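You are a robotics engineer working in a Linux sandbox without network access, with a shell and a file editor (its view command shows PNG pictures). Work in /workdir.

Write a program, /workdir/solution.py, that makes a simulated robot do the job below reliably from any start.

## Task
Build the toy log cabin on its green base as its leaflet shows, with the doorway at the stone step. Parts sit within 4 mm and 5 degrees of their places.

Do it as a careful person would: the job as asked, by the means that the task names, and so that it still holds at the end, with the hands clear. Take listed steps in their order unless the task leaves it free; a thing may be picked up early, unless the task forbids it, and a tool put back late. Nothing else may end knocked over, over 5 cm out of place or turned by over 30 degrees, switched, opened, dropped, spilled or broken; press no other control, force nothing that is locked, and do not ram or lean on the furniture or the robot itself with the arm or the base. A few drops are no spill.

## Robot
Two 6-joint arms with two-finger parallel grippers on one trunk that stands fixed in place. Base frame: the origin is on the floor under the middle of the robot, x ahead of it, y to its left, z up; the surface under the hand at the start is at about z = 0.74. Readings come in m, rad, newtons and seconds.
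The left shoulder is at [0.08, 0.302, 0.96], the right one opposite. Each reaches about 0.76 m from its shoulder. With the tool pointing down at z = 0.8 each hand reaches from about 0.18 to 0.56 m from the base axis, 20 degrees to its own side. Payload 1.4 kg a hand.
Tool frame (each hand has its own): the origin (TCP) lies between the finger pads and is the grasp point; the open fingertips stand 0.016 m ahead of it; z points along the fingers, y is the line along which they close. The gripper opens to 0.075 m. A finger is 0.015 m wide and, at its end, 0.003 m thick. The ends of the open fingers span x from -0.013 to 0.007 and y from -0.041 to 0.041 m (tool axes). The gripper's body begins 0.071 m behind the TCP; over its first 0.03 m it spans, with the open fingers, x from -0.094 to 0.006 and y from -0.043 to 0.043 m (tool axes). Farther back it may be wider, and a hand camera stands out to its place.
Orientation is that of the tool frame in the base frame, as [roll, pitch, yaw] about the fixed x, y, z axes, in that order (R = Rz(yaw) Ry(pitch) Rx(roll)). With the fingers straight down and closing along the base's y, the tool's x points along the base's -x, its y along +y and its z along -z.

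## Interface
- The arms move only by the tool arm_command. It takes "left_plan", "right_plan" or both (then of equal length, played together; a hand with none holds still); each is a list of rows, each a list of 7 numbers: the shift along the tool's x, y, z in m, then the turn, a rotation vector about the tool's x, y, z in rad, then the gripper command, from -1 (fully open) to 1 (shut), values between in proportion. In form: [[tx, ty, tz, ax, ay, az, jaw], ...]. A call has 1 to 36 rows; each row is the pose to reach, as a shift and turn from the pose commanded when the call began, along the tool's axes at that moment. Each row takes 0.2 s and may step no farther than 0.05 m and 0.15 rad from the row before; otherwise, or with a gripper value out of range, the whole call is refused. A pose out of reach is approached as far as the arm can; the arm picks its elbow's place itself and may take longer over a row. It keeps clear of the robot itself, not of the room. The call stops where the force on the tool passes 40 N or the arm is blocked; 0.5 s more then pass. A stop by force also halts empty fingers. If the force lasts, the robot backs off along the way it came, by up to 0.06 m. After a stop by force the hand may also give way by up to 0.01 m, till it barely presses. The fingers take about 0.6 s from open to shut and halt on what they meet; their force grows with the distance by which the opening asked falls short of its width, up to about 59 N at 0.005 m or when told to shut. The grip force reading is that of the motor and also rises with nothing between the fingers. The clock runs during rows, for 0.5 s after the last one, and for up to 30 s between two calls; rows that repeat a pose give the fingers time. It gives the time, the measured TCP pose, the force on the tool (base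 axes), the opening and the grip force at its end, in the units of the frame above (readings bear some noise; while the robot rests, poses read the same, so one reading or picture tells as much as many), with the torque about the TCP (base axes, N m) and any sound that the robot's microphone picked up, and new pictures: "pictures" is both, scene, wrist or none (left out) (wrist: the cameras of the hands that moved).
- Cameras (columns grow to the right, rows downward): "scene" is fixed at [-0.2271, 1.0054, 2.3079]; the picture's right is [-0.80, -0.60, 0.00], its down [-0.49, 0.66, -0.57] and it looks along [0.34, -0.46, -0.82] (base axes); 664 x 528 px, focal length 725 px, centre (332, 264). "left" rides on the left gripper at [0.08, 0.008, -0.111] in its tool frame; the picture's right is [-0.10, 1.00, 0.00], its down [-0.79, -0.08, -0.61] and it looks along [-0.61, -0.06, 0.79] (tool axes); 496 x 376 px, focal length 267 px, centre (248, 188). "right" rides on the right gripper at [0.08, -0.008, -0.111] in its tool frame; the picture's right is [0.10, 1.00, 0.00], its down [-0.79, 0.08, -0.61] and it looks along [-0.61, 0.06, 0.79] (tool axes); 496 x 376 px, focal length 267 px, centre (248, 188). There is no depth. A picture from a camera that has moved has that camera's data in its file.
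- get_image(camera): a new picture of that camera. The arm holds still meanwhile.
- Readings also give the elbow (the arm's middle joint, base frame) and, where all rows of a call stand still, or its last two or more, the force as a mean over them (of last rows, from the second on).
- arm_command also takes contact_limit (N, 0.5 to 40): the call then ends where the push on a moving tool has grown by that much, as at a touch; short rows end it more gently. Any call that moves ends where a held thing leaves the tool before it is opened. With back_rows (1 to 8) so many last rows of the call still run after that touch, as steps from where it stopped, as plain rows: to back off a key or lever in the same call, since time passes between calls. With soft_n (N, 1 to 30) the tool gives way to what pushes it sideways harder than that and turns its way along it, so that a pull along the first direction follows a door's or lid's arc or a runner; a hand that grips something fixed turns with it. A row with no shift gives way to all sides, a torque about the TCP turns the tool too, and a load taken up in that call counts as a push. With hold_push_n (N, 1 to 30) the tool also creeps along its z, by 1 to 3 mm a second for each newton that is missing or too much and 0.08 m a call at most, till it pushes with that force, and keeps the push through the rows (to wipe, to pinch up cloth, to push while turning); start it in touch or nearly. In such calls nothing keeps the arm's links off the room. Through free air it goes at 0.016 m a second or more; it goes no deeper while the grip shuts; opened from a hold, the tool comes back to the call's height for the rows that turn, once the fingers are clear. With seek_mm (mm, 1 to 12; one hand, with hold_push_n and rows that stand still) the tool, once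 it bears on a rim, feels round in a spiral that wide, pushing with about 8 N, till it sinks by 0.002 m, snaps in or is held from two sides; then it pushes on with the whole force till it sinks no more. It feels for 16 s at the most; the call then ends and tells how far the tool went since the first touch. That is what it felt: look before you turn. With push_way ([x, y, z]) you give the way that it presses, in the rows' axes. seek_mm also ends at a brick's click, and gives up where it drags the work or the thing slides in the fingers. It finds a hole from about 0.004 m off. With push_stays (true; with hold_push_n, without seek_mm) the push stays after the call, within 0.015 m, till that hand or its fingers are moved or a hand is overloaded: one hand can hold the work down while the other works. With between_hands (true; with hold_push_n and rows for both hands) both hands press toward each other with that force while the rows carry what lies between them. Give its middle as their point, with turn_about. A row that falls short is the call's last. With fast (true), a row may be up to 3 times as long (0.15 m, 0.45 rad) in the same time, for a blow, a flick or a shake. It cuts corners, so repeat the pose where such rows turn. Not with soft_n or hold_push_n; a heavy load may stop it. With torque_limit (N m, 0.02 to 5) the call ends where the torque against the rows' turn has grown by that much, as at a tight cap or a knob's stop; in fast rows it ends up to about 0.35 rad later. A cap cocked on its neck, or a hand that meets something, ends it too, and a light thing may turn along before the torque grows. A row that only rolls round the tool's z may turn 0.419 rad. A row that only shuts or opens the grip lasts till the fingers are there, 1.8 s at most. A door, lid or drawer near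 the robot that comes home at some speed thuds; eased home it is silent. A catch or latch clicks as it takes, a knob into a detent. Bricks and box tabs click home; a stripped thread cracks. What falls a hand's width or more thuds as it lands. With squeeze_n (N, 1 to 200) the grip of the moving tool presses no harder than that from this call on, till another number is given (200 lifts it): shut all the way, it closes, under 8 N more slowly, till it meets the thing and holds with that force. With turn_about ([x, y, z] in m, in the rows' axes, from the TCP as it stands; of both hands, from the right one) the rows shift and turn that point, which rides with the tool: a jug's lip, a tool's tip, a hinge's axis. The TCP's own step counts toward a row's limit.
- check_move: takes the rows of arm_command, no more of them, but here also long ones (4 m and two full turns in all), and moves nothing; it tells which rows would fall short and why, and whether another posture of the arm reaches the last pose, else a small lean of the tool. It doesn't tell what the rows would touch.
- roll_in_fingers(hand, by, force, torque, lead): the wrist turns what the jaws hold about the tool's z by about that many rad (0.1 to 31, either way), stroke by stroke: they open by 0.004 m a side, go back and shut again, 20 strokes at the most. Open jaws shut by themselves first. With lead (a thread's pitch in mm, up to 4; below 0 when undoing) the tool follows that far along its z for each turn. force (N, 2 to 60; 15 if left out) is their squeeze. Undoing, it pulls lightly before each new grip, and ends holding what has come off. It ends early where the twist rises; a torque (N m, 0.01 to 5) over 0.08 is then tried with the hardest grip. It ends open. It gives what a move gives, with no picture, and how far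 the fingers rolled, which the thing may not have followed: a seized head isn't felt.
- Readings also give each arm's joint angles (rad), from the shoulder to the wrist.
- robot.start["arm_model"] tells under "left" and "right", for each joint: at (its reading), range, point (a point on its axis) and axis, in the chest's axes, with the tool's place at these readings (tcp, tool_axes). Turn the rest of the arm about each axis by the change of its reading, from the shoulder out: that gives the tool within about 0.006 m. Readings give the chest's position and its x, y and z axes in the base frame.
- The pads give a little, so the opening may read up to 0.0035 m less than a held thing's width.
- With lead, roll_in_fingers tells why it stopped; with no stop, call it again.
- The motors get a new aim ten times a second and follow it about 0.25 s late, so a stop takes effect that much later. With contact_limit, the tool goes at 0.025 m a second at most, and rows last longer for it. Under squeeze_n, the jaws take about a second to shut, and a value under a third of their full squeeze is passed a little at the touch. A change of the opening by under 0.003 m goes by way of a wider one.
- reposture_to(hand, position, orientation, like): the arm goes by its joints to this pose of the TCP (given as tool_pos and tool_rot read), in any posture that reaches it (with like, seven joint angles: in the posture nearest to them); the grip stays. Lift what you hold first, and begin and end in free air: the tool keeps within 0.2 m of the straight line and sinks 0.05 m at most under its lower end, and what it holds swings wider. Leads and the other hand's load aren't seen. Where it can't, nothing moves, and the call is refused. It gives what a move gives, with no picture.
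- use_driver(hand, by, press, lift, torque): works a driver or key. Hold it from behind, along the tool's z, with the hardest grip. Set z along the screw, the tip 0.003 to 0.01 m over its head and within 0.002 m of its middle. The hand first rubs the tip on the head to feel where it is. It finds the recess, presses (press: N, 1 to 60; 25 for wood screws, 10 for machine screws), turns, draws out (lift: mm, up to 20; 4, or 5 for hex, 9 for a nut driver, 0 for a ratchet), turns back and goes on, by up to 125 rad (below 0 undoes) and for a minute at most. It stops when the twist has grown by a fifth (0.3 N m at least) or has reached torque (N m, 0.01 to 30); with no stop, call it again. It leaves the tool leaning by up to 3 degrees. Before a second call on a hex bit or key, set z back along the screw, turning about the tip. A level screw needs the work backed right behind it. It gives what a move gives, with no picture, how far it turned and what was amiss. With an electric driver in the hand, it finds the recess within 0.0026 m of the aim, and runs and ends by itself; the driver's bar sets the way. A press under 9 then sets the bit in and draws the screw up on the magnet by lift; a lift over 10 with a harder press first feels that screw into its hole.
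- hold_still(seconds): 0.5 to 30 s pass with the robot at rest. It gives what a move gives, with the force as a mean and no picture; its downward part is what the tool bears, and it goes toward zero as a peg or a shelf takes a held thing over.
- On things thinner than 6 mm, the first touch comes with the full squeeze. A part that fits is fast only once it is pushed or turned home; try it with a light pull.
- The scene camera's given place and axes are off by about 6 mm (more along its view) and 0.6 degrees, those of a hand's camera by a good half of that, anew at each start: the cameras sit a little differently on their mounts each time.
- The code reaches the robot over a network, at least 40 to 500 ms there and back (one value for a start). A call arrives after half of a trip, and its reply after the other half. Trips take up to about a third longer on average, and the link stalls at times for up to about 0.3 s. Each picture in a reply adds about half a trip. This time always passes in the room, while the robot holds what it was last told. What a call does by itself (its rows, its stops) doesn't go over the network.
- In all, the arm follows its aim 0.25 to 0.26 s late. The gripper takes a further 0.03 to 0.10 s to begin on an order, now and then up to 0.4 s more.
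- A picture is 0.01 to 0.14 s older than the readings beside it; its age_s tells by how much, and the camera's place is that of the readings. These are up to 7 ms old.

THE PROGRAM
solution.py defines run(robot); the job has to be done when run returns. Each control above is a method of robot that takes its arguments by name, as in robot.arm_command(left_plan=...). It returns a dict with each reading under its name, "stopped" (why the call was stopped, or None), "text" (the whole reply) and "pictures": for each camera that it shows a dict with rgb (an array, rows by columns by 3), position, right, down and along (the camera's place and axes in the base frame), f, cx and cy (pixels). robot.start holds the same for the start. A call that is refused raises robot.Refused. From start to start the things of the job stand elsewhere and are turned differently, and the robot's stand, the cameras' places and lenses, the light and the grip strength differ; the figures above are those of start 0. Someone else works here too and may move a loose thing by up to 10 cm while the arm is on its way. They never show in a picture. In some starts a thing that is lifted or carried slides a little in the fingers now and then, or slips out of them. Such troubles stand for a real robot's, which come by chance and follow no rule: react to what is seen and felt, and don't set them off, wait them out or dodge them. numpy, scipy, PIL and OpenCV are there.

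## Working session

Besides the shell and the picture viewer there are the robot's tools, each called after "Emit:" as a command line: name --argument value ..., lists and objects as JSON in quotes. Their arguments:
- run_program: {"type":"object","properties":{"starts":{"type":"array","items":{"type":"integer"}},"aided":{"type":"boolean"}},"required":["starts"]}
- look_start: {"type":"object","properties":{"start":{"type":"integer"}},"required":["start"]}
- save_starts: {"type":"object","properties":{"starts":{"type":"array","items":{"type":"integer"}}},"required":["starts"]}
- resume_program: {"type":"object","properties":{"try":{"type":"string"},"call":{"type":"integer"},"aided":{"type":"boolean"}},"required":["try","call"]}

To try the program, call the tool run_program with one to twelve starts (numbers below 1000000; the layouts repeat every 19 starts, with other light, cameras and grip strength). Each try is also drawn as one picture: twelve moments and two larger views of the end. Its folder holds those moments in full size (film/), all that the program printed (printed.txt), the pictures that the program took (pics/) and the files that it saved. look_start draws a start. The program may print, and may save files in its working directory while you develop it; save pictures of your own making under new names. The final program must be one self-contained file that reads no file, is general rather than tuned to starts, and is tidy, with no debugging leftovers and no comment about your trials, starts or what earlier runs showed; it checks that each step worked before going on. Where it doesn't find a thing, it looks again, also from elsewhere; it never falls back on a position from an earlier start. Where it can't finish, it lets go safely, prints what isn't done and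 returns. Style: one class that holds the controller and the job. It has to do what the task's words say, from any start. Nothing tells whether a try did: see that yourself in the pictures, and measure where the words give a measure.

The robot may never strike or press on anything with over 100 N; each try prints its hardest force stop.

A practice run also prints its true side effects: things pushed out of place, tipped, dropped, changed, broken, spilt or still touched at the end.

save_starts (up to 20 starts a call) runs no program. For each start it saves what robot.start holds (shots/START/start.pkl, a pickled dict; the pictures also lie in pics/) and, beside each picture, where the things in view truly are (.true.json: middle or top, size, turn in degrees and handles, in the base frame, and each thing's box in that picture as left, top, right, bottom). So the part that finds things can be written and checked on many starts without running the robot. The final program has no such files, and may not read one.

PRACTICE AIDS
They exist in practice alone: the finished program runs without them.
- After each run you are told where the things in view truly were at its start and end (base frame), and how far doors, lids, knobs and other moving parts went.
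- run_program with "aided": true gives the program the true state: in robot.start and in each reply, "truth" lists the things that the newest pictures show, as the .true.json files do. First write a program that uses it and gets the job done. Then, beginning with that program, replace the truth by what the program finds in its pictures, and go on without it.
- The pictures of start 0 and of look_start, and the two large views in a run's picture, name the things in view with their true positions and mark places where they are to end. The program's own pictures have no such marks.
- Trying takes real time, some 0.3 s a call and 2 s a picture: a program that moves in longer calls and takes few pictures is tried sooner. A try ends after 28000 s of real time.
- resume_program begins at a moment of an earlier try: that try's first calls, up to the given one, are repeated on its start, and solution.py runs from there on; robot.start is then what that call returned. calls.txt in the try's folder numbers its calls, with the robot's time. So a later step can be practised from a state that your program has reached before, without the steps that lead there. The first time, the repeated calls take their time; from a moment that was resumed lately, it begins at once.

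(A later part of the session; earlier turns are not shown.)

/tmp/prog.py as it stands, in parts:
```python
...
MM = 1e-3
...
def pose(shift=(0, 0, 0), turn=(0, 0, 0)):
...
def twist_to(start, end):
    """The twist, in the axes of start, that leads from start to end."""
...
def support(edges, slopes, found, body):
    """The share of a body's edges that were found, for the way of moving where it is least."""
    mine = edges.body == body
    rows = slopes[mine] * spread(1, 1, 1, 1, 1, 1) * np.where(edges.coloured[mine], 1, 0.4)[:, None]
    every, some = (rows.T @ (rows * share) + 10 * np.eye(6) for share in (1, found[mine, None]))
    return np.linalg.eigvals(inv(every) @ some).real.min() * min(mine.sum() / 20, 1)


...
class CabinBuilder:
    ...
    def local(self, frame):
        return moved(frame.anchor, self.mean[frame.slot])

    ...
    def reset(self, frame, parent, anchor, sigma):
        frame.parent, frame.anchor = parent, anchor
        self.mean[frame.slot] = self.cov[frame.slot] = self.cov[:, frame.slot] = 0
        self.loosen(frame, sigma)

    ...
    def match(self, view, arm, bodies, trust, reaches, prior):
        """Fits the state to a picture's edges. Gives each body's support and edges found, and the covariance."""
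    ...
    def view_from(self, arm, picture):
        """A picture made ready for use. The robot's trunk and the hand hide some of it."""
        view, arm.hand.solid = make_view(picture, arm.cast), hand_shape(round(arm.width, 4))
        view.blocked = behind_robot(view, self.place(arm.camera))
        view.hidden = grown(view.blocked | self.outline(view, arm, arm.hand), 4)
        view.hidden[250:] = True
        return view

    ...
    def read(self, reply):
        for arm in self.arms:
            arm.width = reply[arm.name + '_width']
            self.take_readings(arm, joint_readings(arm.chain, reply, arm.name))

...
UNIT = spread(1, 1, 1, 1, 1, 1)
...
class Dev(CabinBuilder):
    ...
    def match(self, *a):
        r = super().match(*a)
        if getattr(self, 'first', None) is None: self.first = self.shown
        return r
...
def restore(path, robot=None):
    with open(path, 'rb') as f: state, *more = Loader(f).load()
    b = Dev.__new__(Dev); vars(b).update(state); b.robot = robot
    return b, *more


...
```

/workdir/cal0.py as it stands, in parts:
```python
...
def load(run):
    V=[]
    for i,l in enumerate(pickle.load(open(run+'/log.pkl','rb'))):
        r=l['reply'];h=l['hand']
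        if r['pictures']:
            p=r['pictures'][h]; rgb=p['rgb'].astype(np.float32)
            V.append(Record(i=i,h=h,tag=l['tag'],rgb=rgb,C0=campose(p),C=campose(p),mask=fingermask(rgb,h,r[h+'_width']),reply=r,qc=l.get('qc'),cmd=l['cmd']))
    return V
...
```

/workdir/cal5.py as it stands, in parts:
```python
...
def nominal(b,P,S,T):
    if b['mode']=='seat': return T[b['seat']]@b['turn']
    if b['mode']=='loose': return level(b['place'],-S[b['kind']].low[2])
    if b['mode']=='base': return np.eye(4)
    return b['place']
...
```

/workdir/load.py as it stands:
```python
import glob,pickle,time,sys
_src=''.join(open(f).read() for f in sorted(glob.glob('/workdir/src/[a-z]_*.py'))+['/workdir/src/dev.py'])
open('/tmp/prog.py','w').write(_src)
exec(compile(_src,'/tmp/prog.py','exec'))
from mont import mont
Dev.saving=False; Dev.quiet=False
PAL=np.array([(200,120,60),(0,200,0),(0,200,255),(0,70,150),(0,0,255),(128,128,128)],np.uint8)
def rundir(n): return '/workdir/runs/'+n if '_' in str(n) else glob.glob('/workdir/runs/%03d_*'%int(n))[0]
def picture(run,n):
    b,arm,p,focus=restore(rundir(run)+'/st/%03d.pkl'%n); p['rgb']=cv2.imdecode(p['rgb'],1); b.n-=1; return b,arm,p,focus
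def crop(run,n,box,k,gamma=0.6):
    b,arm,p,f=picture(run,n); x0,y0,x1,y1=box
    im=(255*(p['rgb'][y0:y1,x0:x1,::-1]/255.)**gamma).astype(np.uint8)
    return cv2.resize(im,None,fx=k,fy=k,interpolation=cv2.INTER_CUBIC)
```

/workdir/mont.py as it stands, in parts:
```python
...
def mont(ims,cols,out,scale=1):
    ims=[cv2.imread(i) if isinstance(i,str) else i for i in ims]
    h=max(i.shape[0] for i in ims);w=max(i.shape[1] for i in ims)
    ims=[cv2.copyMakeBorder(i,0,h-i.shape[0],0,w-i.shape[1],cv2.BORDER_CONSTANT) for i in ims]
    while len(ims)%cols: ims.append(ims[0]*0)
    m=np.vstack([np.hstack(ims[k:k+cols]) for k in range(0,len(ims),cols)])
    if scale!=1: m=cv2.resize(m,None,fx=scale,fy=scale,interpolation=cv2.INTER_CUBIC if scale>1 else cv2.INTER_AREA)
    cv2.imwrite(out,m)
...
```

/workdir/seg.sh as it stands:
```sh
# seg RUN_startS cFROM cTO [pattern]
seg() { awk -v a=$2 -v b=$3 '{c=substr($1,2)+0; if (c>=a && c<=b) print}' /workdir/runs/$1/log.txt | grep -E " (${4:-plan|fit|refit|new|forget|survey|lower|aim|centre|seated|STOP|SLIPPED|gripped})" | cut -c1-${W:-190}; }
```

View /workdir/v/a.png

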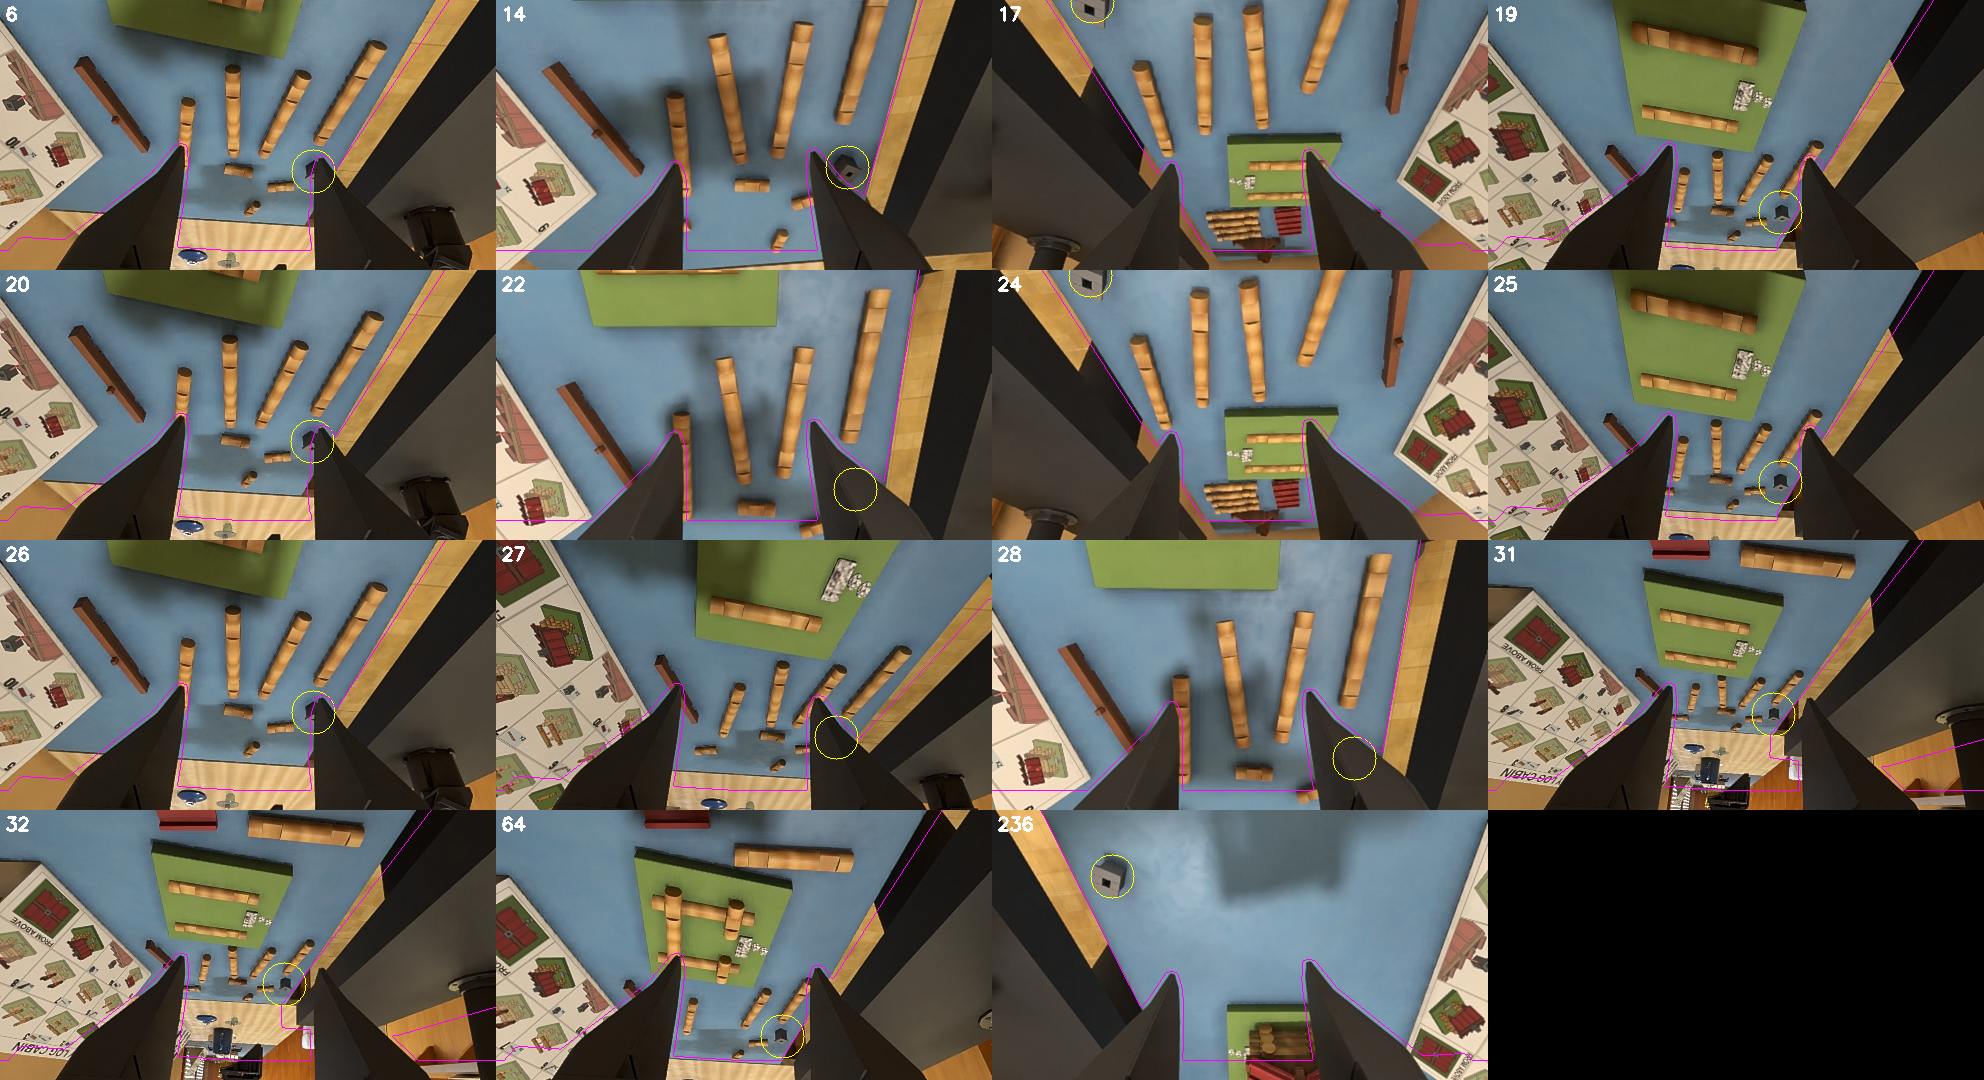

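```bash
cd /workdir && . ./seg.sh; W=150 seg 017_start30 198 492 "plan|forget|lower|aim|centre|seated|STOP|SLIPPED|gripped"
```

```text
c198 p88 seated medium log [-0.5  0.5 -0.4 -0.5  0.2  0.8] [-0.194, -0.452] 0.98
c198 p88 seated medium log [-0.3  1.1 -0.5  0.1  0.2  0.3] [-0.141, -0.428] 0.98
c198 p88 plan long log left 0.3 [0.432, 0.325] (-12, 0, 0, 20, 0, 0) seat 10
c200 p89 plan long log left 0.3 [0.437, 0.384] (-12, 0, 0, 20, 0, 0) seat 10
c201 p90 forget ridge beam
c203 p90 gripped 19.4 of 21.0
c217 p96 lower [0.4 0.3 0.4 1.9 0.2 0. ] 0.84
c217 p96 centre [-1.4 -0.3 -0.  -0.  -0.  -0. ]
c219 p97 centre [-1.  -0.  -0.  -0.  -0.  -0.1]
c221 p98 seated long log [ 1.3  0.  -0.   0.2  0.   0. ] [0.014, -0.001] 0.91
c222 p99 plan long log left 0.0 [0.505, 0.301] (-12, 0, 0, 10, 0, 0) seat 11
c225 p100 gripped 19.6 of 21.0
c232 p104 lower [ 0.1 -1.3  0.1 -1.7  0.3 -0.1] 0.87
c232 p104 centre [ 0.3  1.3 -0.   0.  -0.   0.1]
c234 p105 centre [ 0.1  0.2 -0.   0.  -0.   0.1]
c236 p106 seated long log [ 1.   0.1 -0.2  0.1  0.2 -0.1] [0.004, -0.33] 0.95
c236 p106 seated long log [-0.6 -0.2 -0.7 -0.1 -0.1 -0. ] [-0.718, -0.531] 0.76
c237 p107 seated long log [ 0.6 -0.2 -0.4 -0.9  0.1 -0. ] [-0.305, -0.475] 0.94
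c237 p107 seated long log [-0.5 -0.2 -0.  -0.   0.2 -0. ] [0.234, -0.199] 0.99
c237 p107 plan gable right 0.5 [0.346, -0.341] (-14, 0, 0, 20, 0, 0) seat 12
c242 p108 gripped 17.6 of 17.8
c273 p115 lower [-0.5 -3.6 13.9 -0.1 -0.6 -0.3] 0.16
c273 p115 aim [-0.466, -3.636] [0.0, 0.0]
c293 p120 lower [ 5.  -2.6 13.9  0.1 -0.9  0. ] 0.15
c293 p120 aim [4.982, -2.599] [0.0, 0.0]
c315 p125 lower [ 7.8 -1.  14.1  0.2 -1.7 -0. ] 0.16
c315 p125 aim [7.84, -1.028] [0.0, 0.0]
c331 p130 lower [ 5.7 -1.  -1.3 -0.  -0.2 -0.2] 0.97
c334 p132 seated long log [-12.    2.2   4.1  -1.6  -0.2  -2. ] [3.979, 4.477] 0.97
c334 p132 seated long log [ 1.1 -2.1 -0.2 -0.1 -0.  -1.3] [-0.041, -0.006] 0.97
c335 p133 seated long log [-11.7   2.1   4.2  -0.9   0.1  -2. ] [4.343, 4.157] 0.91
c335 p133 plan long log left 0.3 [0.537, 0.072] (-12, 0, 0, 20, 0, 0) seat 10
c340 p134 gripped 19.8 of 21.0
c351 p139 lower [-0.  -0.   0.3  0.9 -0.2  0. ] 0.86
c351 p139 centre [ 1.3 -0.9 -0.  -0.   0.   1. ]
c353 p140 centre [ 0.9 -1.  -0.  -0.   0.   0.3]
c355 p141 seated long log [-1.   1.1 -0.6 -0.1  0.3 -0.3] [-0.295, -0.875] 0.82
c355 p141 plan gable right 2.5 [0.515, -0.078] (-14, 0, 0, 20, 0, 0) seat 12
c359 p142 gripped 17.4 of 17.8
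c367 p146 lower [ 1.2  0.1  1.2 -0.6  0.9  0.1] 0.33
c367 p146 centre [-0.3 -0.1 -0.   0.  -0.  -0.1]
c369 p147 seated gable [ 0.4 -0.  -0.5 -0.3  0.2 -0.1] [-0.278, -0.565] 0.85
c369 p147 plan gable right 1.6 [0.641, -0.405] (-14, 0, 0, 30, 0, 0) seat 13
c373 p148 gripped 17.7 of 17.8
c375 p150 aim [38.932, 15.66] [0.0, 0.0]
c395 p156 lower [-1.9 -0.7  6.6 -0.6 -0.5  0.1] 0.37
c395 p156 aim [-1.876, -0.695] [0.5, 0.0]
c407 p160 lower [-2.  -1.4  4.5  0.  -0.1  0.7] 0.35
c407 p160 aim [-1.547, -1.382] [0.75, 0.0]
c429 p165 lower [-1.6 -1.   2.9 -0.4  0.   0.2] 0.31
c429 p165 centre [ 1.5  1.  -0.   0.  -0.  -0.2]
c431 p166 centre [ 3.8  1.8 -0.   0.  -0.  -0. ]
c433 p167 centre [-3.3 -1.7 -0.  -0.   0.  -0. ]
c437 p169 seated gable [ 1.1  2.6 -1.   0.1  0.2 -0.1] [-0.984, -1.254] 0.65
c437 p169 seated gable [-3.5 -2.2  3.2 -0.3  0.1  0.5] [3.379, 3.301] 0.67
c438 p170 seated gable [ 2.   2.6 -1.1 -0.3  0.4 -0. ] [-0.915, -1.479] 0.83
c438 p170 seated gable [-3.5 -2.6  3.3 -0.2 -0.3  0.3] [3.166, 3.625] 0.75
c439 p171 seated gable [-4.4 -2.2  3.4  0.3  0.2  0. ] [3.648, 3.379] 0.77
c439 p171 plan gable left 0.0 [0.484, 0.128] (-14, 0, 0, 10, 0, 0) seat 13
c444 p172 gripped 17.6 of 17.8
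c455 p177 lower [-0.3  0.6  3.4  0.1 -0.3  0. ] 0.83
c455 p177 aim [-0.292, 0.567] [0.5, -0.25]
c460 p179 lower [-0.1 -0.2  3.9 -0.3 -0.9  0.1] 0.87
c460 p179 aim [0.429, -0.402] [-1.25, -0.25]
c467 p182 lower [ 0.2 -1.1  0.2 -0.9 -1.2  0.2] 0.97
c467 p182 centre [ 1.6  1.3 -0.   0.   0.  -0.2]
c469 p183 centre [ 1.1  0.8 -0.   0.   0.  -0.2]
c471 p184 seated gable [ 3.8  2.3 -1.7  0.1  0.1 -0.1] [-1.791, -1.875] 0.72
c471 p184 seated gable [-1.  -0.5 -1.4 -0.2  0.1  0.3] [-1.248, -1.361] 0.84
c472 p185 seated gable [ 3.5  2.2 -0.9 -0.3 -0.1 -0.3] [-1.079, -0.975] 0.67
c473 p186 seated gable [ 3.1  2.4 -1.1 -0.3 -0.2 -0.2] [-1.351, -1.02] 0.69
c473 p186 seated gable [-0.5 -0.5 -0.8  0.5 -0.   0.4] [-0.727, -0.701] 0.76
c473 p186 plan gable left 1.0 [0.517, 0.022] (-14, 0, 0, 30, 0, 0) seat 12
c478 p188 gripped 17.3 of 17.8
c490 p193 lower [-0.6  0.5 -0.   0.7  0.4 -0.1] 0.72
c490 p193 centre [-1.  -0.5 -0.  -0.  -0.   0.1]
c492 p194 seated gable [ 1.   0.2  0.3  0.   0.1 -0.2] [0.252, 0.113] 0.81
c492 p194 plan ridge beam left 1.5 [0.663, 0.411] (-14, 0, 0, 30, 0, 0) seat 14
```

```bash
cd /workdir && . ./seg.sh; W=210 seg 017_start30 237 276 "fit|refit|seen|lower" ; python3 -c "
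from load import *
import cv2
ims=[cv2.imread('runs/017_start30/st/%03d.jpg'%n) for n in (108,109,110,111,115,120,125,129,130)]
mont(ims,3,'v/a.png',0.62)
"
```

```text
c237 p107 fit han:0.69 bas:1.0 med:0.96 med:0.99 med:1.0 lon:0.45 lon:0.85 sho:0.0 lon:0.94 sho:0.0 lon:0.99 med:0.14 chi:0.88/0.42 rid:0.99
c237 p107 seen left 0.8s [ 0.6 -1.1 -0.8  0.1 -0.   0.2]
c239 p108 fit han:0.03 bas:0.51/0.06 gab:0.84 gab:0.94 roo:0.96 roo:0.96
c239 p108 seen right 0.6s [-0.9  1.1 -0.  -0.2 -0.3  0.5]
c243 p109 fit han:0.88 bas:0.68/0.1 gab:0.22/0.06 gab:0.97 roo:0.95
c243 p109 refit gable 0.24 221.0 90.0 [ -0.6   0.1 -18.8  -0.6   2.2  -0. ]
c243 p109 refit gable 0.08 74.0 90.0 [ 1.5  0.1 -1.3  0.2 -2.9  0.1]
c243 p109 refit gable 0.11 80.0 90.0 [-0.6  0.1 -1.5  0.2 -0.7  0. ]
c243 p109 refit gable 0.1 98.0 90.0 [ 9.4 -0.3 -2.5  0.1 -3.8 -0.1]
c243 p109 refit gable 0.05 65.0 90.0 [ 1.6  0.   4.4 -0.1 -0.   0. ]
c243 p109 refit gable 0.24 196.0 90.0 [-14.8   0.    0.4   0.2   0.7  -0. ]
c243 p109 refit gable 0.08 75.0 90.0 [16.2 -0.1 -1.1  0.3 -1.8 -0.1]
c243 p109 seen right 2.2s [ 0.5  1.2  0.1 -0.2  0.1  0.1] held [-0.6 -0.1  0.2  0.1 -0.6  0.2]
c244 p110 fit han:0.62 bas:0.63 med:0.0 med:0.48 gab:0.13 roo:1.0 med:0.96 lon:0.45/0.07 lon:1.0 sho:0.24 lon:1.0 sho:1.0 lon:0.96 med:0.93 sho:0.92/0.04 sho:0.96 rid:0.81
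c244 p110 refit gable 0.23 184.0 168.0 [  0.9   0.2 -18.5  -0.8  -1.9  -0. ]
c244 p110 refit gable 0.07 68.0 168.0 [ 0.  -0.1 -1.7  0.1 -1.3 -0.1]
c244 p110 refit gable 0.09 175.0 168.0 [-2.6  0.  -0.7  0.5 -0.5 -0. ]
c244 p110 refit gable 0.08 61.0 168.0 [ 5.  -0.2 -1.8  0.6 -2.1 -0.2]
c244 p110 refit gable 0.19 95.0 168.0 [-1.5 -0.3  4.6 -0.1 -1.5 -0.2]
c244 p110 refit gable 0.24 210.0 168.0 [-15.1   0.1   0.6   0.4   0.4   0. ]
c244 p110 refit gable 0.06 62.0 168.0 [16.  -0.1 -0.9  0.2 -2.3 -0.1]
c244 p110 seen right 6.8s [-0.5  2.2 -1.8 -0.  -0.2 -0.1] held [-0.2 -0.  -0.2  0.1 -0.4 -0. ]
c245 p111 fit han:0.72 bas:0.23 med:0.67 med:0.22 gab:0.31/0.1 roo:0.98 roo:0.97 lon:0.0 sho:0.77 sho:0.6 lon:0.23 med:0.48/0.41 sho:0.58/0.39 sho:0.24
c245 p111 seen right 2.2s [ 0.7 -1.8 -0.6  0.4  0.1 -0.1] held [ 0.2 -0.1  0.2  0.1 -0.7  0.3]
c253 p112 fit han:0.65 bas:0.22 med:0.78 med:0.22 gab:0.29/0.1 roo:0.97 roo:0.97 lon:0.1 sho:0.89 sho:0.61 lon:0.24 med:0.54/0.65 sho:0.22/0.68
c253 p112 seen right 2.3s [-0.6 -0.2  0.5 -0.  -0.2  0.1] held [-0.1 -0.1 -0.2  0.2 -0.2  0.3]
c261 p113 fit han:0.52 bas:0.23 med:0.75 med:0.23 gab:0.16/0.11 roo:0.98 roo:0.99 lon:0.14 sho:0.82 sho:0.55 lon:0.28 med:0.5/0.47 sho:0.22/0.74
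c261 p113 refit gable 0.26 214.0 83.0 [  0.1  -0.1 -17.5  -1.   -1.9  -0. ]
c261 p113 refit gable 0.31 110.0 83.0 [ 2.9 -0.2 -2.4  0.3 -1.7 -0.1]
c261 p113 refit gable 0.27 145.0 83.0 [-0.3 -0.3 -3.4  0.7 -5.5 -0.3]
c261 p113 refit gable 0.19 111.0 83.0 [ 5.  -0.2 -2.1  0.3 -4.1 -0.1]
c261 p113 refit gable 0.29 96.0 83.0 [ 0.6  0.1  3.7  0.1 -2.6  0.1]
c261 p113 refit gable 0.27 91.0 83.0 [-14.2  -0.1  -1.6  -0.1   0.3  -0. ]
c261 p113 refit gable 0.04 69.0 83.0 [14.5  0.1 -1.2 -0.1 -0.4  0.3]
c261 p113 seen right 7.7s [-0.5  0.4 -0.1 -0.1 -0.1 -0.1] held [-0.5 -0.1 -0.1  0.1 -0.5  0.3]
c269 p114 fit han:0.55 bas:0.23 med:0.8 med:0.22 gab:0.16/0.11 roo:0.99 roo:0.99 lon:0.19 sho:0.9 sho:0.55 lon:0.27 med:0.5/0.48 sho:0.22/0.76
c269 p114 refit gable 0.2 206.0 79.0 [  0.1  -0.1 -17.7  -1.   -1.8  -0.1]
c269 p114 refit gable 0.31 121.0 79.0 [ 2.9 -0.2 -2.7  0.3 -1.5 -0.1]
c269 p114 refit gable 0.31 147.0 79.0 [-0.5 -0.3 -3.4  0.6 -5.4 -0.3]
c269 p114 refit gable 0.2 113.0 79.0 [ 4.9 -0.2 -2.3  0.2 -3.9 -0.1]
c269 p114 refit gable 0.29 98.0 79.0 [ 0.8  0.1  3.1  0.1 -2.4  0.1]
c269 p114 refit gable 0.27 93.0 79.0 [-15.2  -0.1  -1.7  -0.1   1.6  -0. ]
c269 p114 refit gable 0.05 71.0 79.0 [15.3  0.  -0.3 -0.1 -0.1  0.2]
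c269 p114 seen right 7.2s [ 0.1 -0.4  0.2 -0.  -0.   0.1] held [-0.4 -0.1 -0.1  0.1 -0.5  0.3]
c273 p115 fit han:0.55 bas:0.23 med:0.74 med:0.21 gab:0.16/0.11 roo:0.97 roo:0.99 lon:0.19/0.04 sho:0.97 sho:0.58 lon:0.23 med:0.39/0.45 sho:0.2/0.74
c273 p115 refit gable 0.11 201.0 79.0 [  0.1  -0.1 -18.5  -1.1  -2.7  -0.1]
c273 p115 refit gable 0.31 121.0 79.0 [ 2.8 -0.2 -2.6  0.2 -1.5 -0.1]
c273 p115 refit gable 0.31 144.0 79.0 [-0.5 -0.3 -3.4  0.6 -5.3 -0.3]
c273 p115 refit gable 0.2 109.0 79.0 [ 4.9 -0.2 -2.3  0.1 -3.9 -0.1]
c273 p115 refit gable 0.3 100.0 79.0 [ 0.8  0.1  3.1  0.1 -2.5  0.1]
c273 p115 refit gable 0.27 92.0 79.0 [-14.1  -0.   -1.8  -0.1   0.2   0. ]
c273 p115 refit gable 0.06 73.0 79.0 [15.2  0.  -0.2 -0.1 -0.2  0.2]
c273 p115 seen right 7.9s [-0.4  0.4 -0.1 -0.1 -0.1 -0. ] held [-0.4 -0.1 -0.1  0.1 -0.5  0.3]
c273 p115 lower [-0.5 -3.6 13.9 -0.1 -0.6 -0.3] 0.16
c274 p116 fit han:0.66 bas:0.21 med:0.73 med:0.2 gab:0.14/0.11 roo:0.99 roo:0.99 lon:0.2 sho:0.95 sho:0.58 lon:0.25 med:0.4/0.39 sho:0.45/0.73
c274 p116 refit gable 0.21 215.0 74.0 [ -0.2  -0.1 -17.3  -0.9  -1.6  -0. ]
c274 p116 refit gable 0.32 120.0 74.0 [ 2.8 -0.1 -2.6  0.3 -1.6 -0.1]
c274 p116 refit gable 0.3 143.0 74.0 [-0.7 -0.3 -3.5  0.7 -5.2 -0.3]
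c274 p116 refit gable 0.05 87.0 74.0 [ 8.4 -0.  -2.5  0.2 -1.6  0.1]
c274 p116 refit gable 0.3 100.0 74.0 [ 0.9  0.2  2.9  0.1 -2.5  0.1]
c274 p116 refit gable 0.26 92.0 74.0 [-15.2  -0.1  -1.6  -0.2   1.4   0. ]
c274 p116 refit gable 0.05 72.0 74.0 [15.3  0.  -0.5 -0.2 -0.2  0.2]
c274 p116 seen right 7.2s [ 1.4  0.1  1.2 -0.1  0.2  0. ] held [-0.3 -0.1 -0.1  0.1 -0.6  0.3]
```

View /workdir/v/a.png

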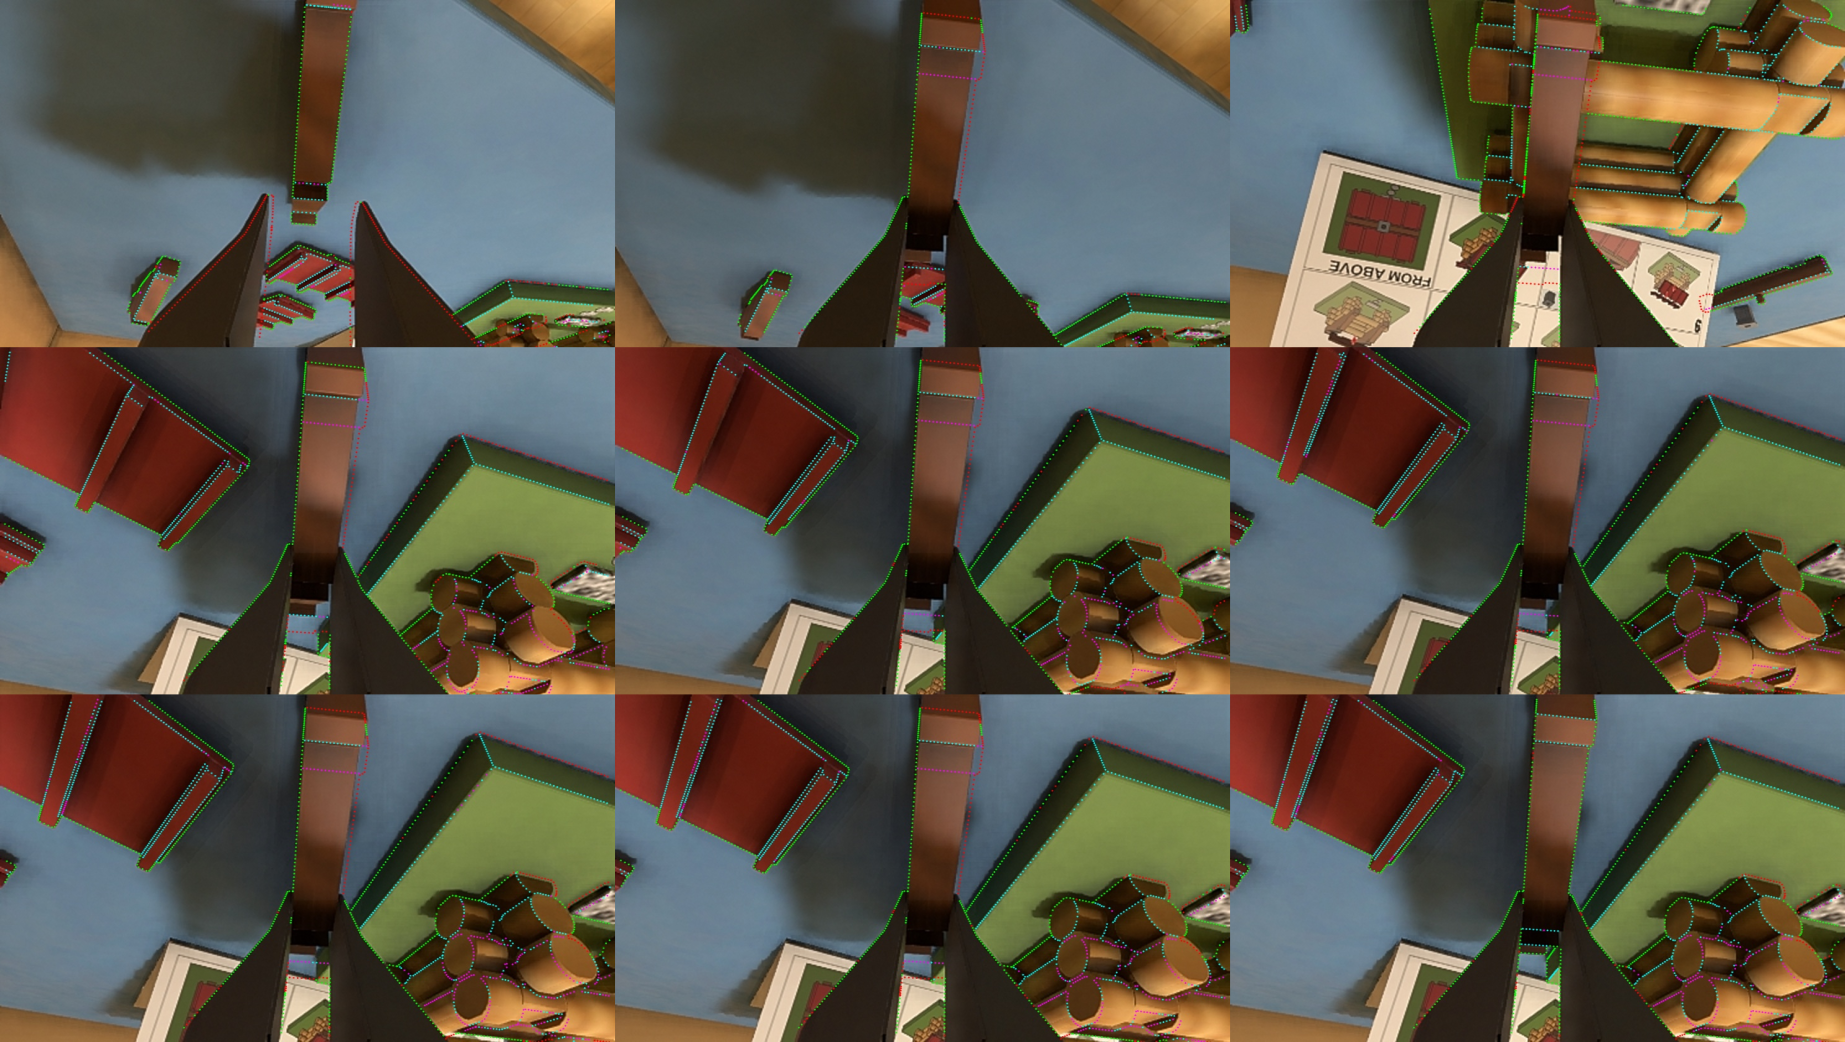

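```bash
cd /workdir && cat > sl1.py <<'E'
from load import *
import os,re
# slides of held parts: last well-fitted pose in the hand against the nominal grip
np.set_printoptions(precision=1, suppress=True, linewidth=220)
for d in sorted(glob.glob('runs/01[57]_*')):
    r=os.path.basename(d)
    if r.startswith('015'): continue
    L=open(d+'/log.txt').read().split('\n'); hist={}
    big=[l for l in L if ' refit ' in l]
    N=len(glob.glob(d+'/st/[0-9]*.pkl')); prev=None; cur=[]
    for n in range(2,N+1):
        b,arm,p,f=restore(d+'/st/%03d.pkl'%n)
        held=[a for a in b.arms if a.held]
        if held:
            q=held[0].held; t=twist_to(inv(q.grip.tool),b.local(q))/UNIT; cur.append((n,q.kind,t,q.support,q.grip.label))
        if (not held) and cur:
            T=np.array([c[2] for c in cur]); 
            if abs(T[-1]-T[0]).max()>4: 
                k=abs(np.diff(T,axis=0)).max(1).argmax()
                print(r,cur[0][1],cur[0][4],'p%d-%d jump at p%d'%(cur[0][0],cur[-1][0],cur[k][0]),T[0],'->',T[-1],'sup %.2f'%cur[-1][3])
            cur=[]
E
python3 sl1.py; python3 - <<'E'
import pickle
L=pickle.load(open('/workdir/runs/017_start30/calls.pkl','rb'))
for c,n,kw,r in L[236:243]: print(c,n,[(k,len(v),v[0][6],v[-1][6]) for k,v in kw.items() if 'plan' in k],r['clock'],r['right_width'])
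E
```

```text
017_start15 long log (-12, 0, 0, 20, 0, 0) p72-78 jump at p74 [-0.2  0.  -0.2 -0.6  0.3  0. ] -> [-1.6 -0.1 -0.2  4.4 -0.3  0.1] sup 0.82
017_start16 short log (-20, 0, 0, 30, -8, 0) p23-31 jump at p23 [ 0.2  0.  -0.3  0.2  0.9  0. ] -> [-5.2  0.4  0.6 -6.   0.8 -0. ] sup 0.83
017_start16 long log (-12, 0, 0, 30, 0, 0) p152-156 jump at p152 [-0.3 -0.  -0.8 -0.8  0.3  0. ] -> [-1.8  0.1  0.2  3.9  0.7 -0.1] sup 0.60
017_start2 medium log (-3, 0, 0, 10, 0, 0) p136-211 jump at p155 [-0.9  0.  -0.7 -0.2 -1.   0. ] -> [ 2.4  1.   4.  12.  32.  -2.3] sup 0.35
017_start30 gable (-14, 0, 0, 20, 0, 0) p109-130 jump at p129 [-0.8  0.  -1.2  0.  -0.1  0. ] -> [ -2.9  -0.1 -16.9  -0.3   1.9   0.3] sup 0.36
017_start30 gable (-14, 0, 0, 30, 0, 0) p189-193 jump at p189 [-0.6  0.  -0.1  0.  -0.8  0. ] -> [ 5.6  0.  -0.9  0.  -4.6  0.1] sup 0.63
017_start30 chimney (0, 0, 0, 59, 0, 15) p278-281 jump at p279 [-0.   0.3 -1.7 -0.7  0.   0. ] -> [ 0.6 -7.7 -2.7 -2.3  0.3 -0.2] sup 0.40
017_start7 short log (20, 0, 0, 30, 0, 0) p62-65 jump at p62 [-0.1  0.   0.5 -0.8 -0.8  0. ] -> [ 0.  -0.1 -0.3  3.8 -0.4 -0.2] sup 0.82
237 arm_command [('left_plan', 21, -1.0, -1.0)] 658.0 0.0751
238 arm_command [('left_plan', 19, -1.0, -1.0)] 664.7 0.0751
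239 arm_command [('right_plan', 9, 0.09333333333333327, 0.09333333333333327)] 667.9 0.0345
240 arm_command [('right_plan', 8, 0.09333333333333327, 0.09333333333333327)] 671.1 0.0344
241 arm_command [('right_plan', 2, 0.09333333333333327, 0.09333333333333327)] 672.5 0.0344
242 arm_command [('right_plan', 2, 0.09333333333333327, 1.0)] 674.3 0.0176
243 arm_command [('right_plan', 6, 1.0, 1.0)] 676.3 0.0173
```

```bash
cd /workdir && . ./seg.sh; W=210 seg 017_start30 329 334 "refit|seen|lower"; cat > t.py <<'E'
from load import *
np.set_printoptions(precision=1, suppress=True, linewidth=220)
for n in (109,110,115,129):
    b,arm,p,f=picture('017_start30',n); b.quiet=True
    v=b.view_from(arm,p); part=arm.held; mean,cov=b.mean,b.cov; nominal=inv(part.grip.tool); res=[]
    bodies=[arm.hand,part]
    for x,z in product((-6,-3,0,3,6),range(0,-25,-4)):
        b.mean,b.cov=mean.copy(),cov.copy()
        b.reset(part,part.parent,nominal@pose((x*MM,0,z*MM)),np.where(part.sliding,4,2)*part.play)
        fit=b.match(v,arm,bodies,np.array([0,1.]),(6,3,2),b.mean)
        res.append((fit.found[1],(b.shown.edges.body==1).sum(),round(fit.support[1],2),(x,z),twist_to(nominal,b.local(part))/UNIT))
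    print(n)
    for r in sorted(res,key=lambda r:-r[0]/r[1])[:9]: print('  ',*r)
E
python3 t.py
```

```text
c330 p129 refit gable 0.36 150.0 79.0 [ -1.8  -0.1 -15.6  -0.2   2.3  -0.2]
c330 p129 refit gable 0.09 102.0 150.0 [ 1.2 -0.3 -0.9  0.2 -5.1 -0.1]
c330 p129 refit gable 0.34 145.0 150.0 [-1.3 -0.3 -4.1  0.5 -4.1 -0.2]
c330 p129 refit gable 0.05 89.0 150.0 [ 7.3  0.  -3.1  0.2 -1.2  0.1]
c330 p129 refit gable 0.27 87.0 150.0 [ 0.3  0.1  4.4  0.  -2.6  0.1]
c330 p129 refit gable 0.23 83.0 150.0 [-13.5  -0.1  -0.7  -0.2  -1.1   0. ]
c330 p129 refit gable 0.06 77.0 150.0 [14.6  0.  -0.8 -0.2 -0.3  0.2]
c330 p129 seen right 7.1s [ 0.1  0.3  0.1 -0.1  0.  -0. ] held [-1.8 -0.1  4.8 -0.2  2.3 -0.2]
c331 p130 seen right 1.5s [ 0.3  0.3  0.1 -0.   0.1 -0. ] held [-0.3  0.1  0.7 -0.1  0.2 -0.2]
c331 p130 lower [ 5.7 -1.  -1.3 -0.  -0.2 -0.2] 0.97
c333 p131 seen right 1.1s [-0.1  0.2  0.7 -0.2  0.1 -0.2]
c334 p132 refit long log 0.97 125.0 82.0 [-12.6   3.3   3.4  -0.1   1.1  -1.1]
c334 p132 seen right 1.7s [-0.  -1.5  0.7  0.3 -0.1  0.1]
109
   278.0 287 0.41 (3, -20) [ -1.8   0.  -17.1  -0.1   0.5   0.1]
   276.0 285 0.41 (0, -20) [ -2.    0.  -17.3  -0.1   0.9   0.2]
   257.0 266 0.49 (0, -16) [ -2.2   0.  -16.7   0.    0.7   0.2]
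   220.0 234 0.36 (3, -16) [ -1.8   0.1 -16.5   0.2   0.3   0.1]
   142.0 152 0.39 (-6, -16) [ -2.8  -0.  -16.6   0.1   1.3   0.1]
   142.0 153 0.39 (-3, -16) [ -2.4  -0.  -16.7   0.1   0.9   0.1]
   268.0 289 0.65 (-3, -20) [ -3.    0.  -20.5  -0.5   3.3   0.2]
   242.0 263 0.51 (-6, -20) [ -7.3   0.  -20.2  -0.    1.3   0.1]
   227.0 247 0.73 (0, -24) [ -1.8   0.1 -22.   -0.8   2.8   0.1]
110
   87.0 171 0.43 (0, -12) [ -4.8  -0.5 -12.9   0.1   1.7   0.4]
   78.0 160 0.35 (0, -8) [-3.6 -0.5 -9.3  0.6 -1.4  0.2]
   82.0 169 0.41 (-6, -12) [ -5.2  -0.5 -12.5   0.2   1.9   0.4]
   75.0 158 0.3 (-3, -8) [-4.  -0.5 -9.3  0.5 -1.   0.3]
   75.0 159 0.32 (-6, -8) [-5.  -0.7 -6.5  0.8 -1.3  0.2]
   73.0 156 0.39 (-3, -12) [ -4.7  -0.5 -13.    0.1   1.6   0.4]
   69.0 149 0.32 (-6, -16) [ -4.7  -0.5 -14.9  -0.1   0.    0.3]
   74.0 161 0.29 (-3, -4) [-3.9 -0.6 -6.2  0.8 -2.7  0.1]
   70.0 182 0.21 (6, -16) [ -0.7  -0.1 -12.3   0.1   4.1   0.7]
115
   271.0 272 0.94 (3, -20) [ -1.5  -0.1 -16.3  -0.5   0.    0.2]
   278.0 282 0.75 (3, -16) [ -1.7  -0.1 -16.1  -0.4   0.1   0.3]
   276.0 280 0.75 (0, -16) [ -1.8  -0.1 -16.   -0.4   0.2   0.3]
   244.0 248 0.76 (-3, -16) [ -1.9  -0.1 -16.   -0.2   0.2   0.2]
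   272.0 280 0.41 (0, -20) [ -2.3  -0.1 -16.4  -0.4   0.8   0.3]
   265.0 286 0.65 (-3, -20) [ -3.1  -0.1 -19.7  -0.8   3.2   0.3]
   228.0 248 0.66 (-6, -20) [ -8.5  -0.2 -19.5  -0.3   0.7   0.2]
   214.0 237 0.62 (3, -24) [ -1.7  -0.1 -21.5  -1.1   2.7   0.2]
   215.0 241 0.5 (-6, -24) [ -7.2  -0.1 -21.5  -0.7   0.7   0.3]
129
   169.0 169 1.0 (-3, -16) [ -2.7  -0.1 -16.2  -0.1   1.3   0.3]
   309.0 309 1.0 (0, -20) [ -2.5  -0.1 -16.4  -0.5   1.3   0.4]
   170.0 170 1.0 (3, -16) [ -2.5  -0.1 -16.3  -0.1   1.2   0.3]
   301.0 301 1.0 (3, -20) [ -2.4  -0.1 -16.5  -0.6   1.2   0.4]
   169.0 170 0.99 (0, -16) [ -2.6  -0.1 -16.2  -0.2   1.3   0.3]
   277.0 293 0.43 (-3, -20) [ -3.1  -0.2 -16.   -0.5   1.3   0.4]
   134.0 152 0.34 (-6, -16) [ -3.6  -0.2 -15.6  -0.3   1.3   0.3]
   137.0 157 0.33 (-6, -8) [ -3.2  -0.3 -10.8   0.1  -0.7   0.3]
   135.0 156 0.33 (0, -12) [ -2.8  -0.2 -11.    0.2  -1.    0.2]
```

```bash
cd /workdir && . ./seg.sh; W=170 seg 017_start30 369 396 "refit|seen|lower|aim|travel|STOP"; W=170 seg 017_start46 60 67 "plan|drive|STOP|seen|travel|miss";  python3 -c "
from load import *
import cv2
ims=[cv2.imread('runs/017_start30/st/%03d.jpg'%n) for n in (148,149,150,156,165,167,189,190,193)]
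mont(ims,3,'v/a.png',0.62)
"
```

```text
c369 p147 seen right 1.8s [ 1.6 -0.9 -0.  -0.   0.4 -0.1]
c369 p147 travel 5 0
c370 p148 seen right 0.7s [-0.3 -0.8 -0.9 -0.2 -0.   0.3]
c374 p149 seen right 0.5s [ 0.9  1.2  0.6 -0.2  0.2 -0.2] held [ 0.6  0.1  0.1  0.3 -0.6 -0.2]
c374 p149 travel 27 13
c375 p150 refit gable 0.4 151.0 256.0 [ 1.2  0.4  1.  -0.3 -0.2 -0.2]
c375 p150 refit gable 0.4 151.0 256.0 [ 1.2  0.4  1.  -0.3 -0.2 -0.2]
c375 p150 refit gable 0.27 223.0 256.0 [ 0.   0.1  0.9 -0.5  0.4 -0.1]
c375 p150 refit gable 0.05 93.0 256.0 [ 4.3  0.1 -1.  -0.6  0.6 -0.1]
c375 p150 refit gable 0.24 126.0 256.0 [ 0.4  0.3  2.3 -0.4  1.  -0.2]
c375 p150 refit gable 0.11 104.0 256.0 [-12.8   0.1   1.1   0.2  -2.1  -0.1]
c375 p150 refit gable 0.06 196.0 256.0 [14.5  0.1  0.3 -0.2 -0.1 -0.1]
c375 p150 seen right 7.1s [ 2.8  1.6 -2.   0.   0.4 -0.4] held [ 0.9  0.4 -0.  -0.3 -0.  -0.5]
c375 p150 aim [38.932, 15.66] [0.0, 0.0]
c376 p151 seen right 1.2s [ 0.6 -0.3  0.2 -0.1  0.2  0.3] held [ 0.8  0.4  0.  -0.3  0.  -0.5]
c376 p151 travel 3 0
c377 p152 seen right 1.4s [ 0.9 -1.1 -2.7 -0.   0.3  0.3] held [ 0.6  0.5  0.1 -0.3  0.2 -0.4]
c381 p153 seen right 2.0s [ 2.5 -1.1  1.2  0.1  0.5  0.1] held [ 0.9  0.3  0.3 -0.2  0.  -0.4]
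c387 p154 seen right 1.4s [ 0.8 -0.3 -0.1  0.   0.1  0.1] held [ 0.9  0.2  0.3 -0.3  0.  -0.3]
c391 p155 seen right 1.3s [-0.7  0.2 -0.7 -0.1 -0.2  0.1] held [ 0.8  0.2  0.2 -0.2  0.1 -0.3]
c395 p156 seen right 1.3s [-0.4  0.1 -0.5 -0.  -0.1 -0. ] held [ 0.9  0.2  0.3 -0.2 -0.  -0.3]
c395 p156 lower [-1.9 -0.7  6.6 -0.6 -0.5  0.1] 0.37
c395 p156 aim [-1.876, -0.695] [0.5, 0.0]
c396 p157 seen right 1.5s [ 1.3 -0.4  0.8  0.1  0.2  0. ] held [ 0.5  0.4  0.2 -0.2  0.1 -0.4]
c60 p36 drive 1 [0 0 0 0 0 0] [ 0. -0. -0.  0.  0.  0.] 
c60 p37 seen left 0.3s [-0.2 -0.2 -0.1  0.1 -0.1 -0. ] held [-1.1 -0.2 -0.1 -0.5 -0.   0.1]
c62 p37 drive 6 [-1 -1 -1  1 -1 -1] [  2.4  12.4  -3.8 -12.8  -0.9   2.5] 
c62 p38 seen left 0.4s [ 0.7 -0.7 -0.5  0.2  0.2  0. ]
c62 p38 plan short log left 0.4 [0.244, 0.323] (0, 0, 90, -10, 0, 0) seat 2
c62 p38 travel 1 0
c63 p38 STOP None ["left hand out of reach, approached as far as the arm can: row 14 (row 14: the arm would meet the robot's body; short by 0.004 m and 0.105 rad)"]
c64 p38 drive 28 [ 1  1  1 -1  1 -1] [-147.8 -326.2   40.5   71.   -80.7 1229.1] out of reach
c65 p39 seen left 0.5s [ 0.7  0.4 -0.5 -0.   0.   0.2]
c65 p39 travel 2 0
c66 p39 STOP None ["left hand out of reach, approached as far as the arm can: row 2 (row 2: the arm would meet the robot's body; short by 0.008 m and 0.017 rad)"]
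c66 p39 drive 22 [ 1  1  1 -1  1 -1] [-148.7 -326.6   40.7   74.5  -78.3 1223.2] out of reach
c66 p40 seen left 0.5s [ 0.1  0.  -0.  -0.  -0.   0. ]
c66 p40 plan short log left 0.5 [0.265, 0.423] (0, 0, 90, -10, 0, 0) seat 2
c66 p40 travel 1 0
c67 p40 drive 10 [-1  1  1 -1  1 -1] [-0.3 -2.1 -8.   9.   2.4  6. ] 
c67 p41 seen left 0.5s [-0.6 -1.5  0.   0.4 -0.2  0.1]
c67 p41 miss [ 2.4  0.   3.  -0.1  0.3  0.4] [ 0.3  0.   0.4 -0.   0.1  0.1]
c67 p41 miss [ 2.4  0.   3.  -0.1  0.3  0.4] [ 0.3  0.   0.4 -0.   0.1  0.1]
c67 p41 miss [-2.4  0.1 32.4 -0.1  0.3  0.4] [-0.9  0.  21.6 -0.1  0.1  0.2]
```

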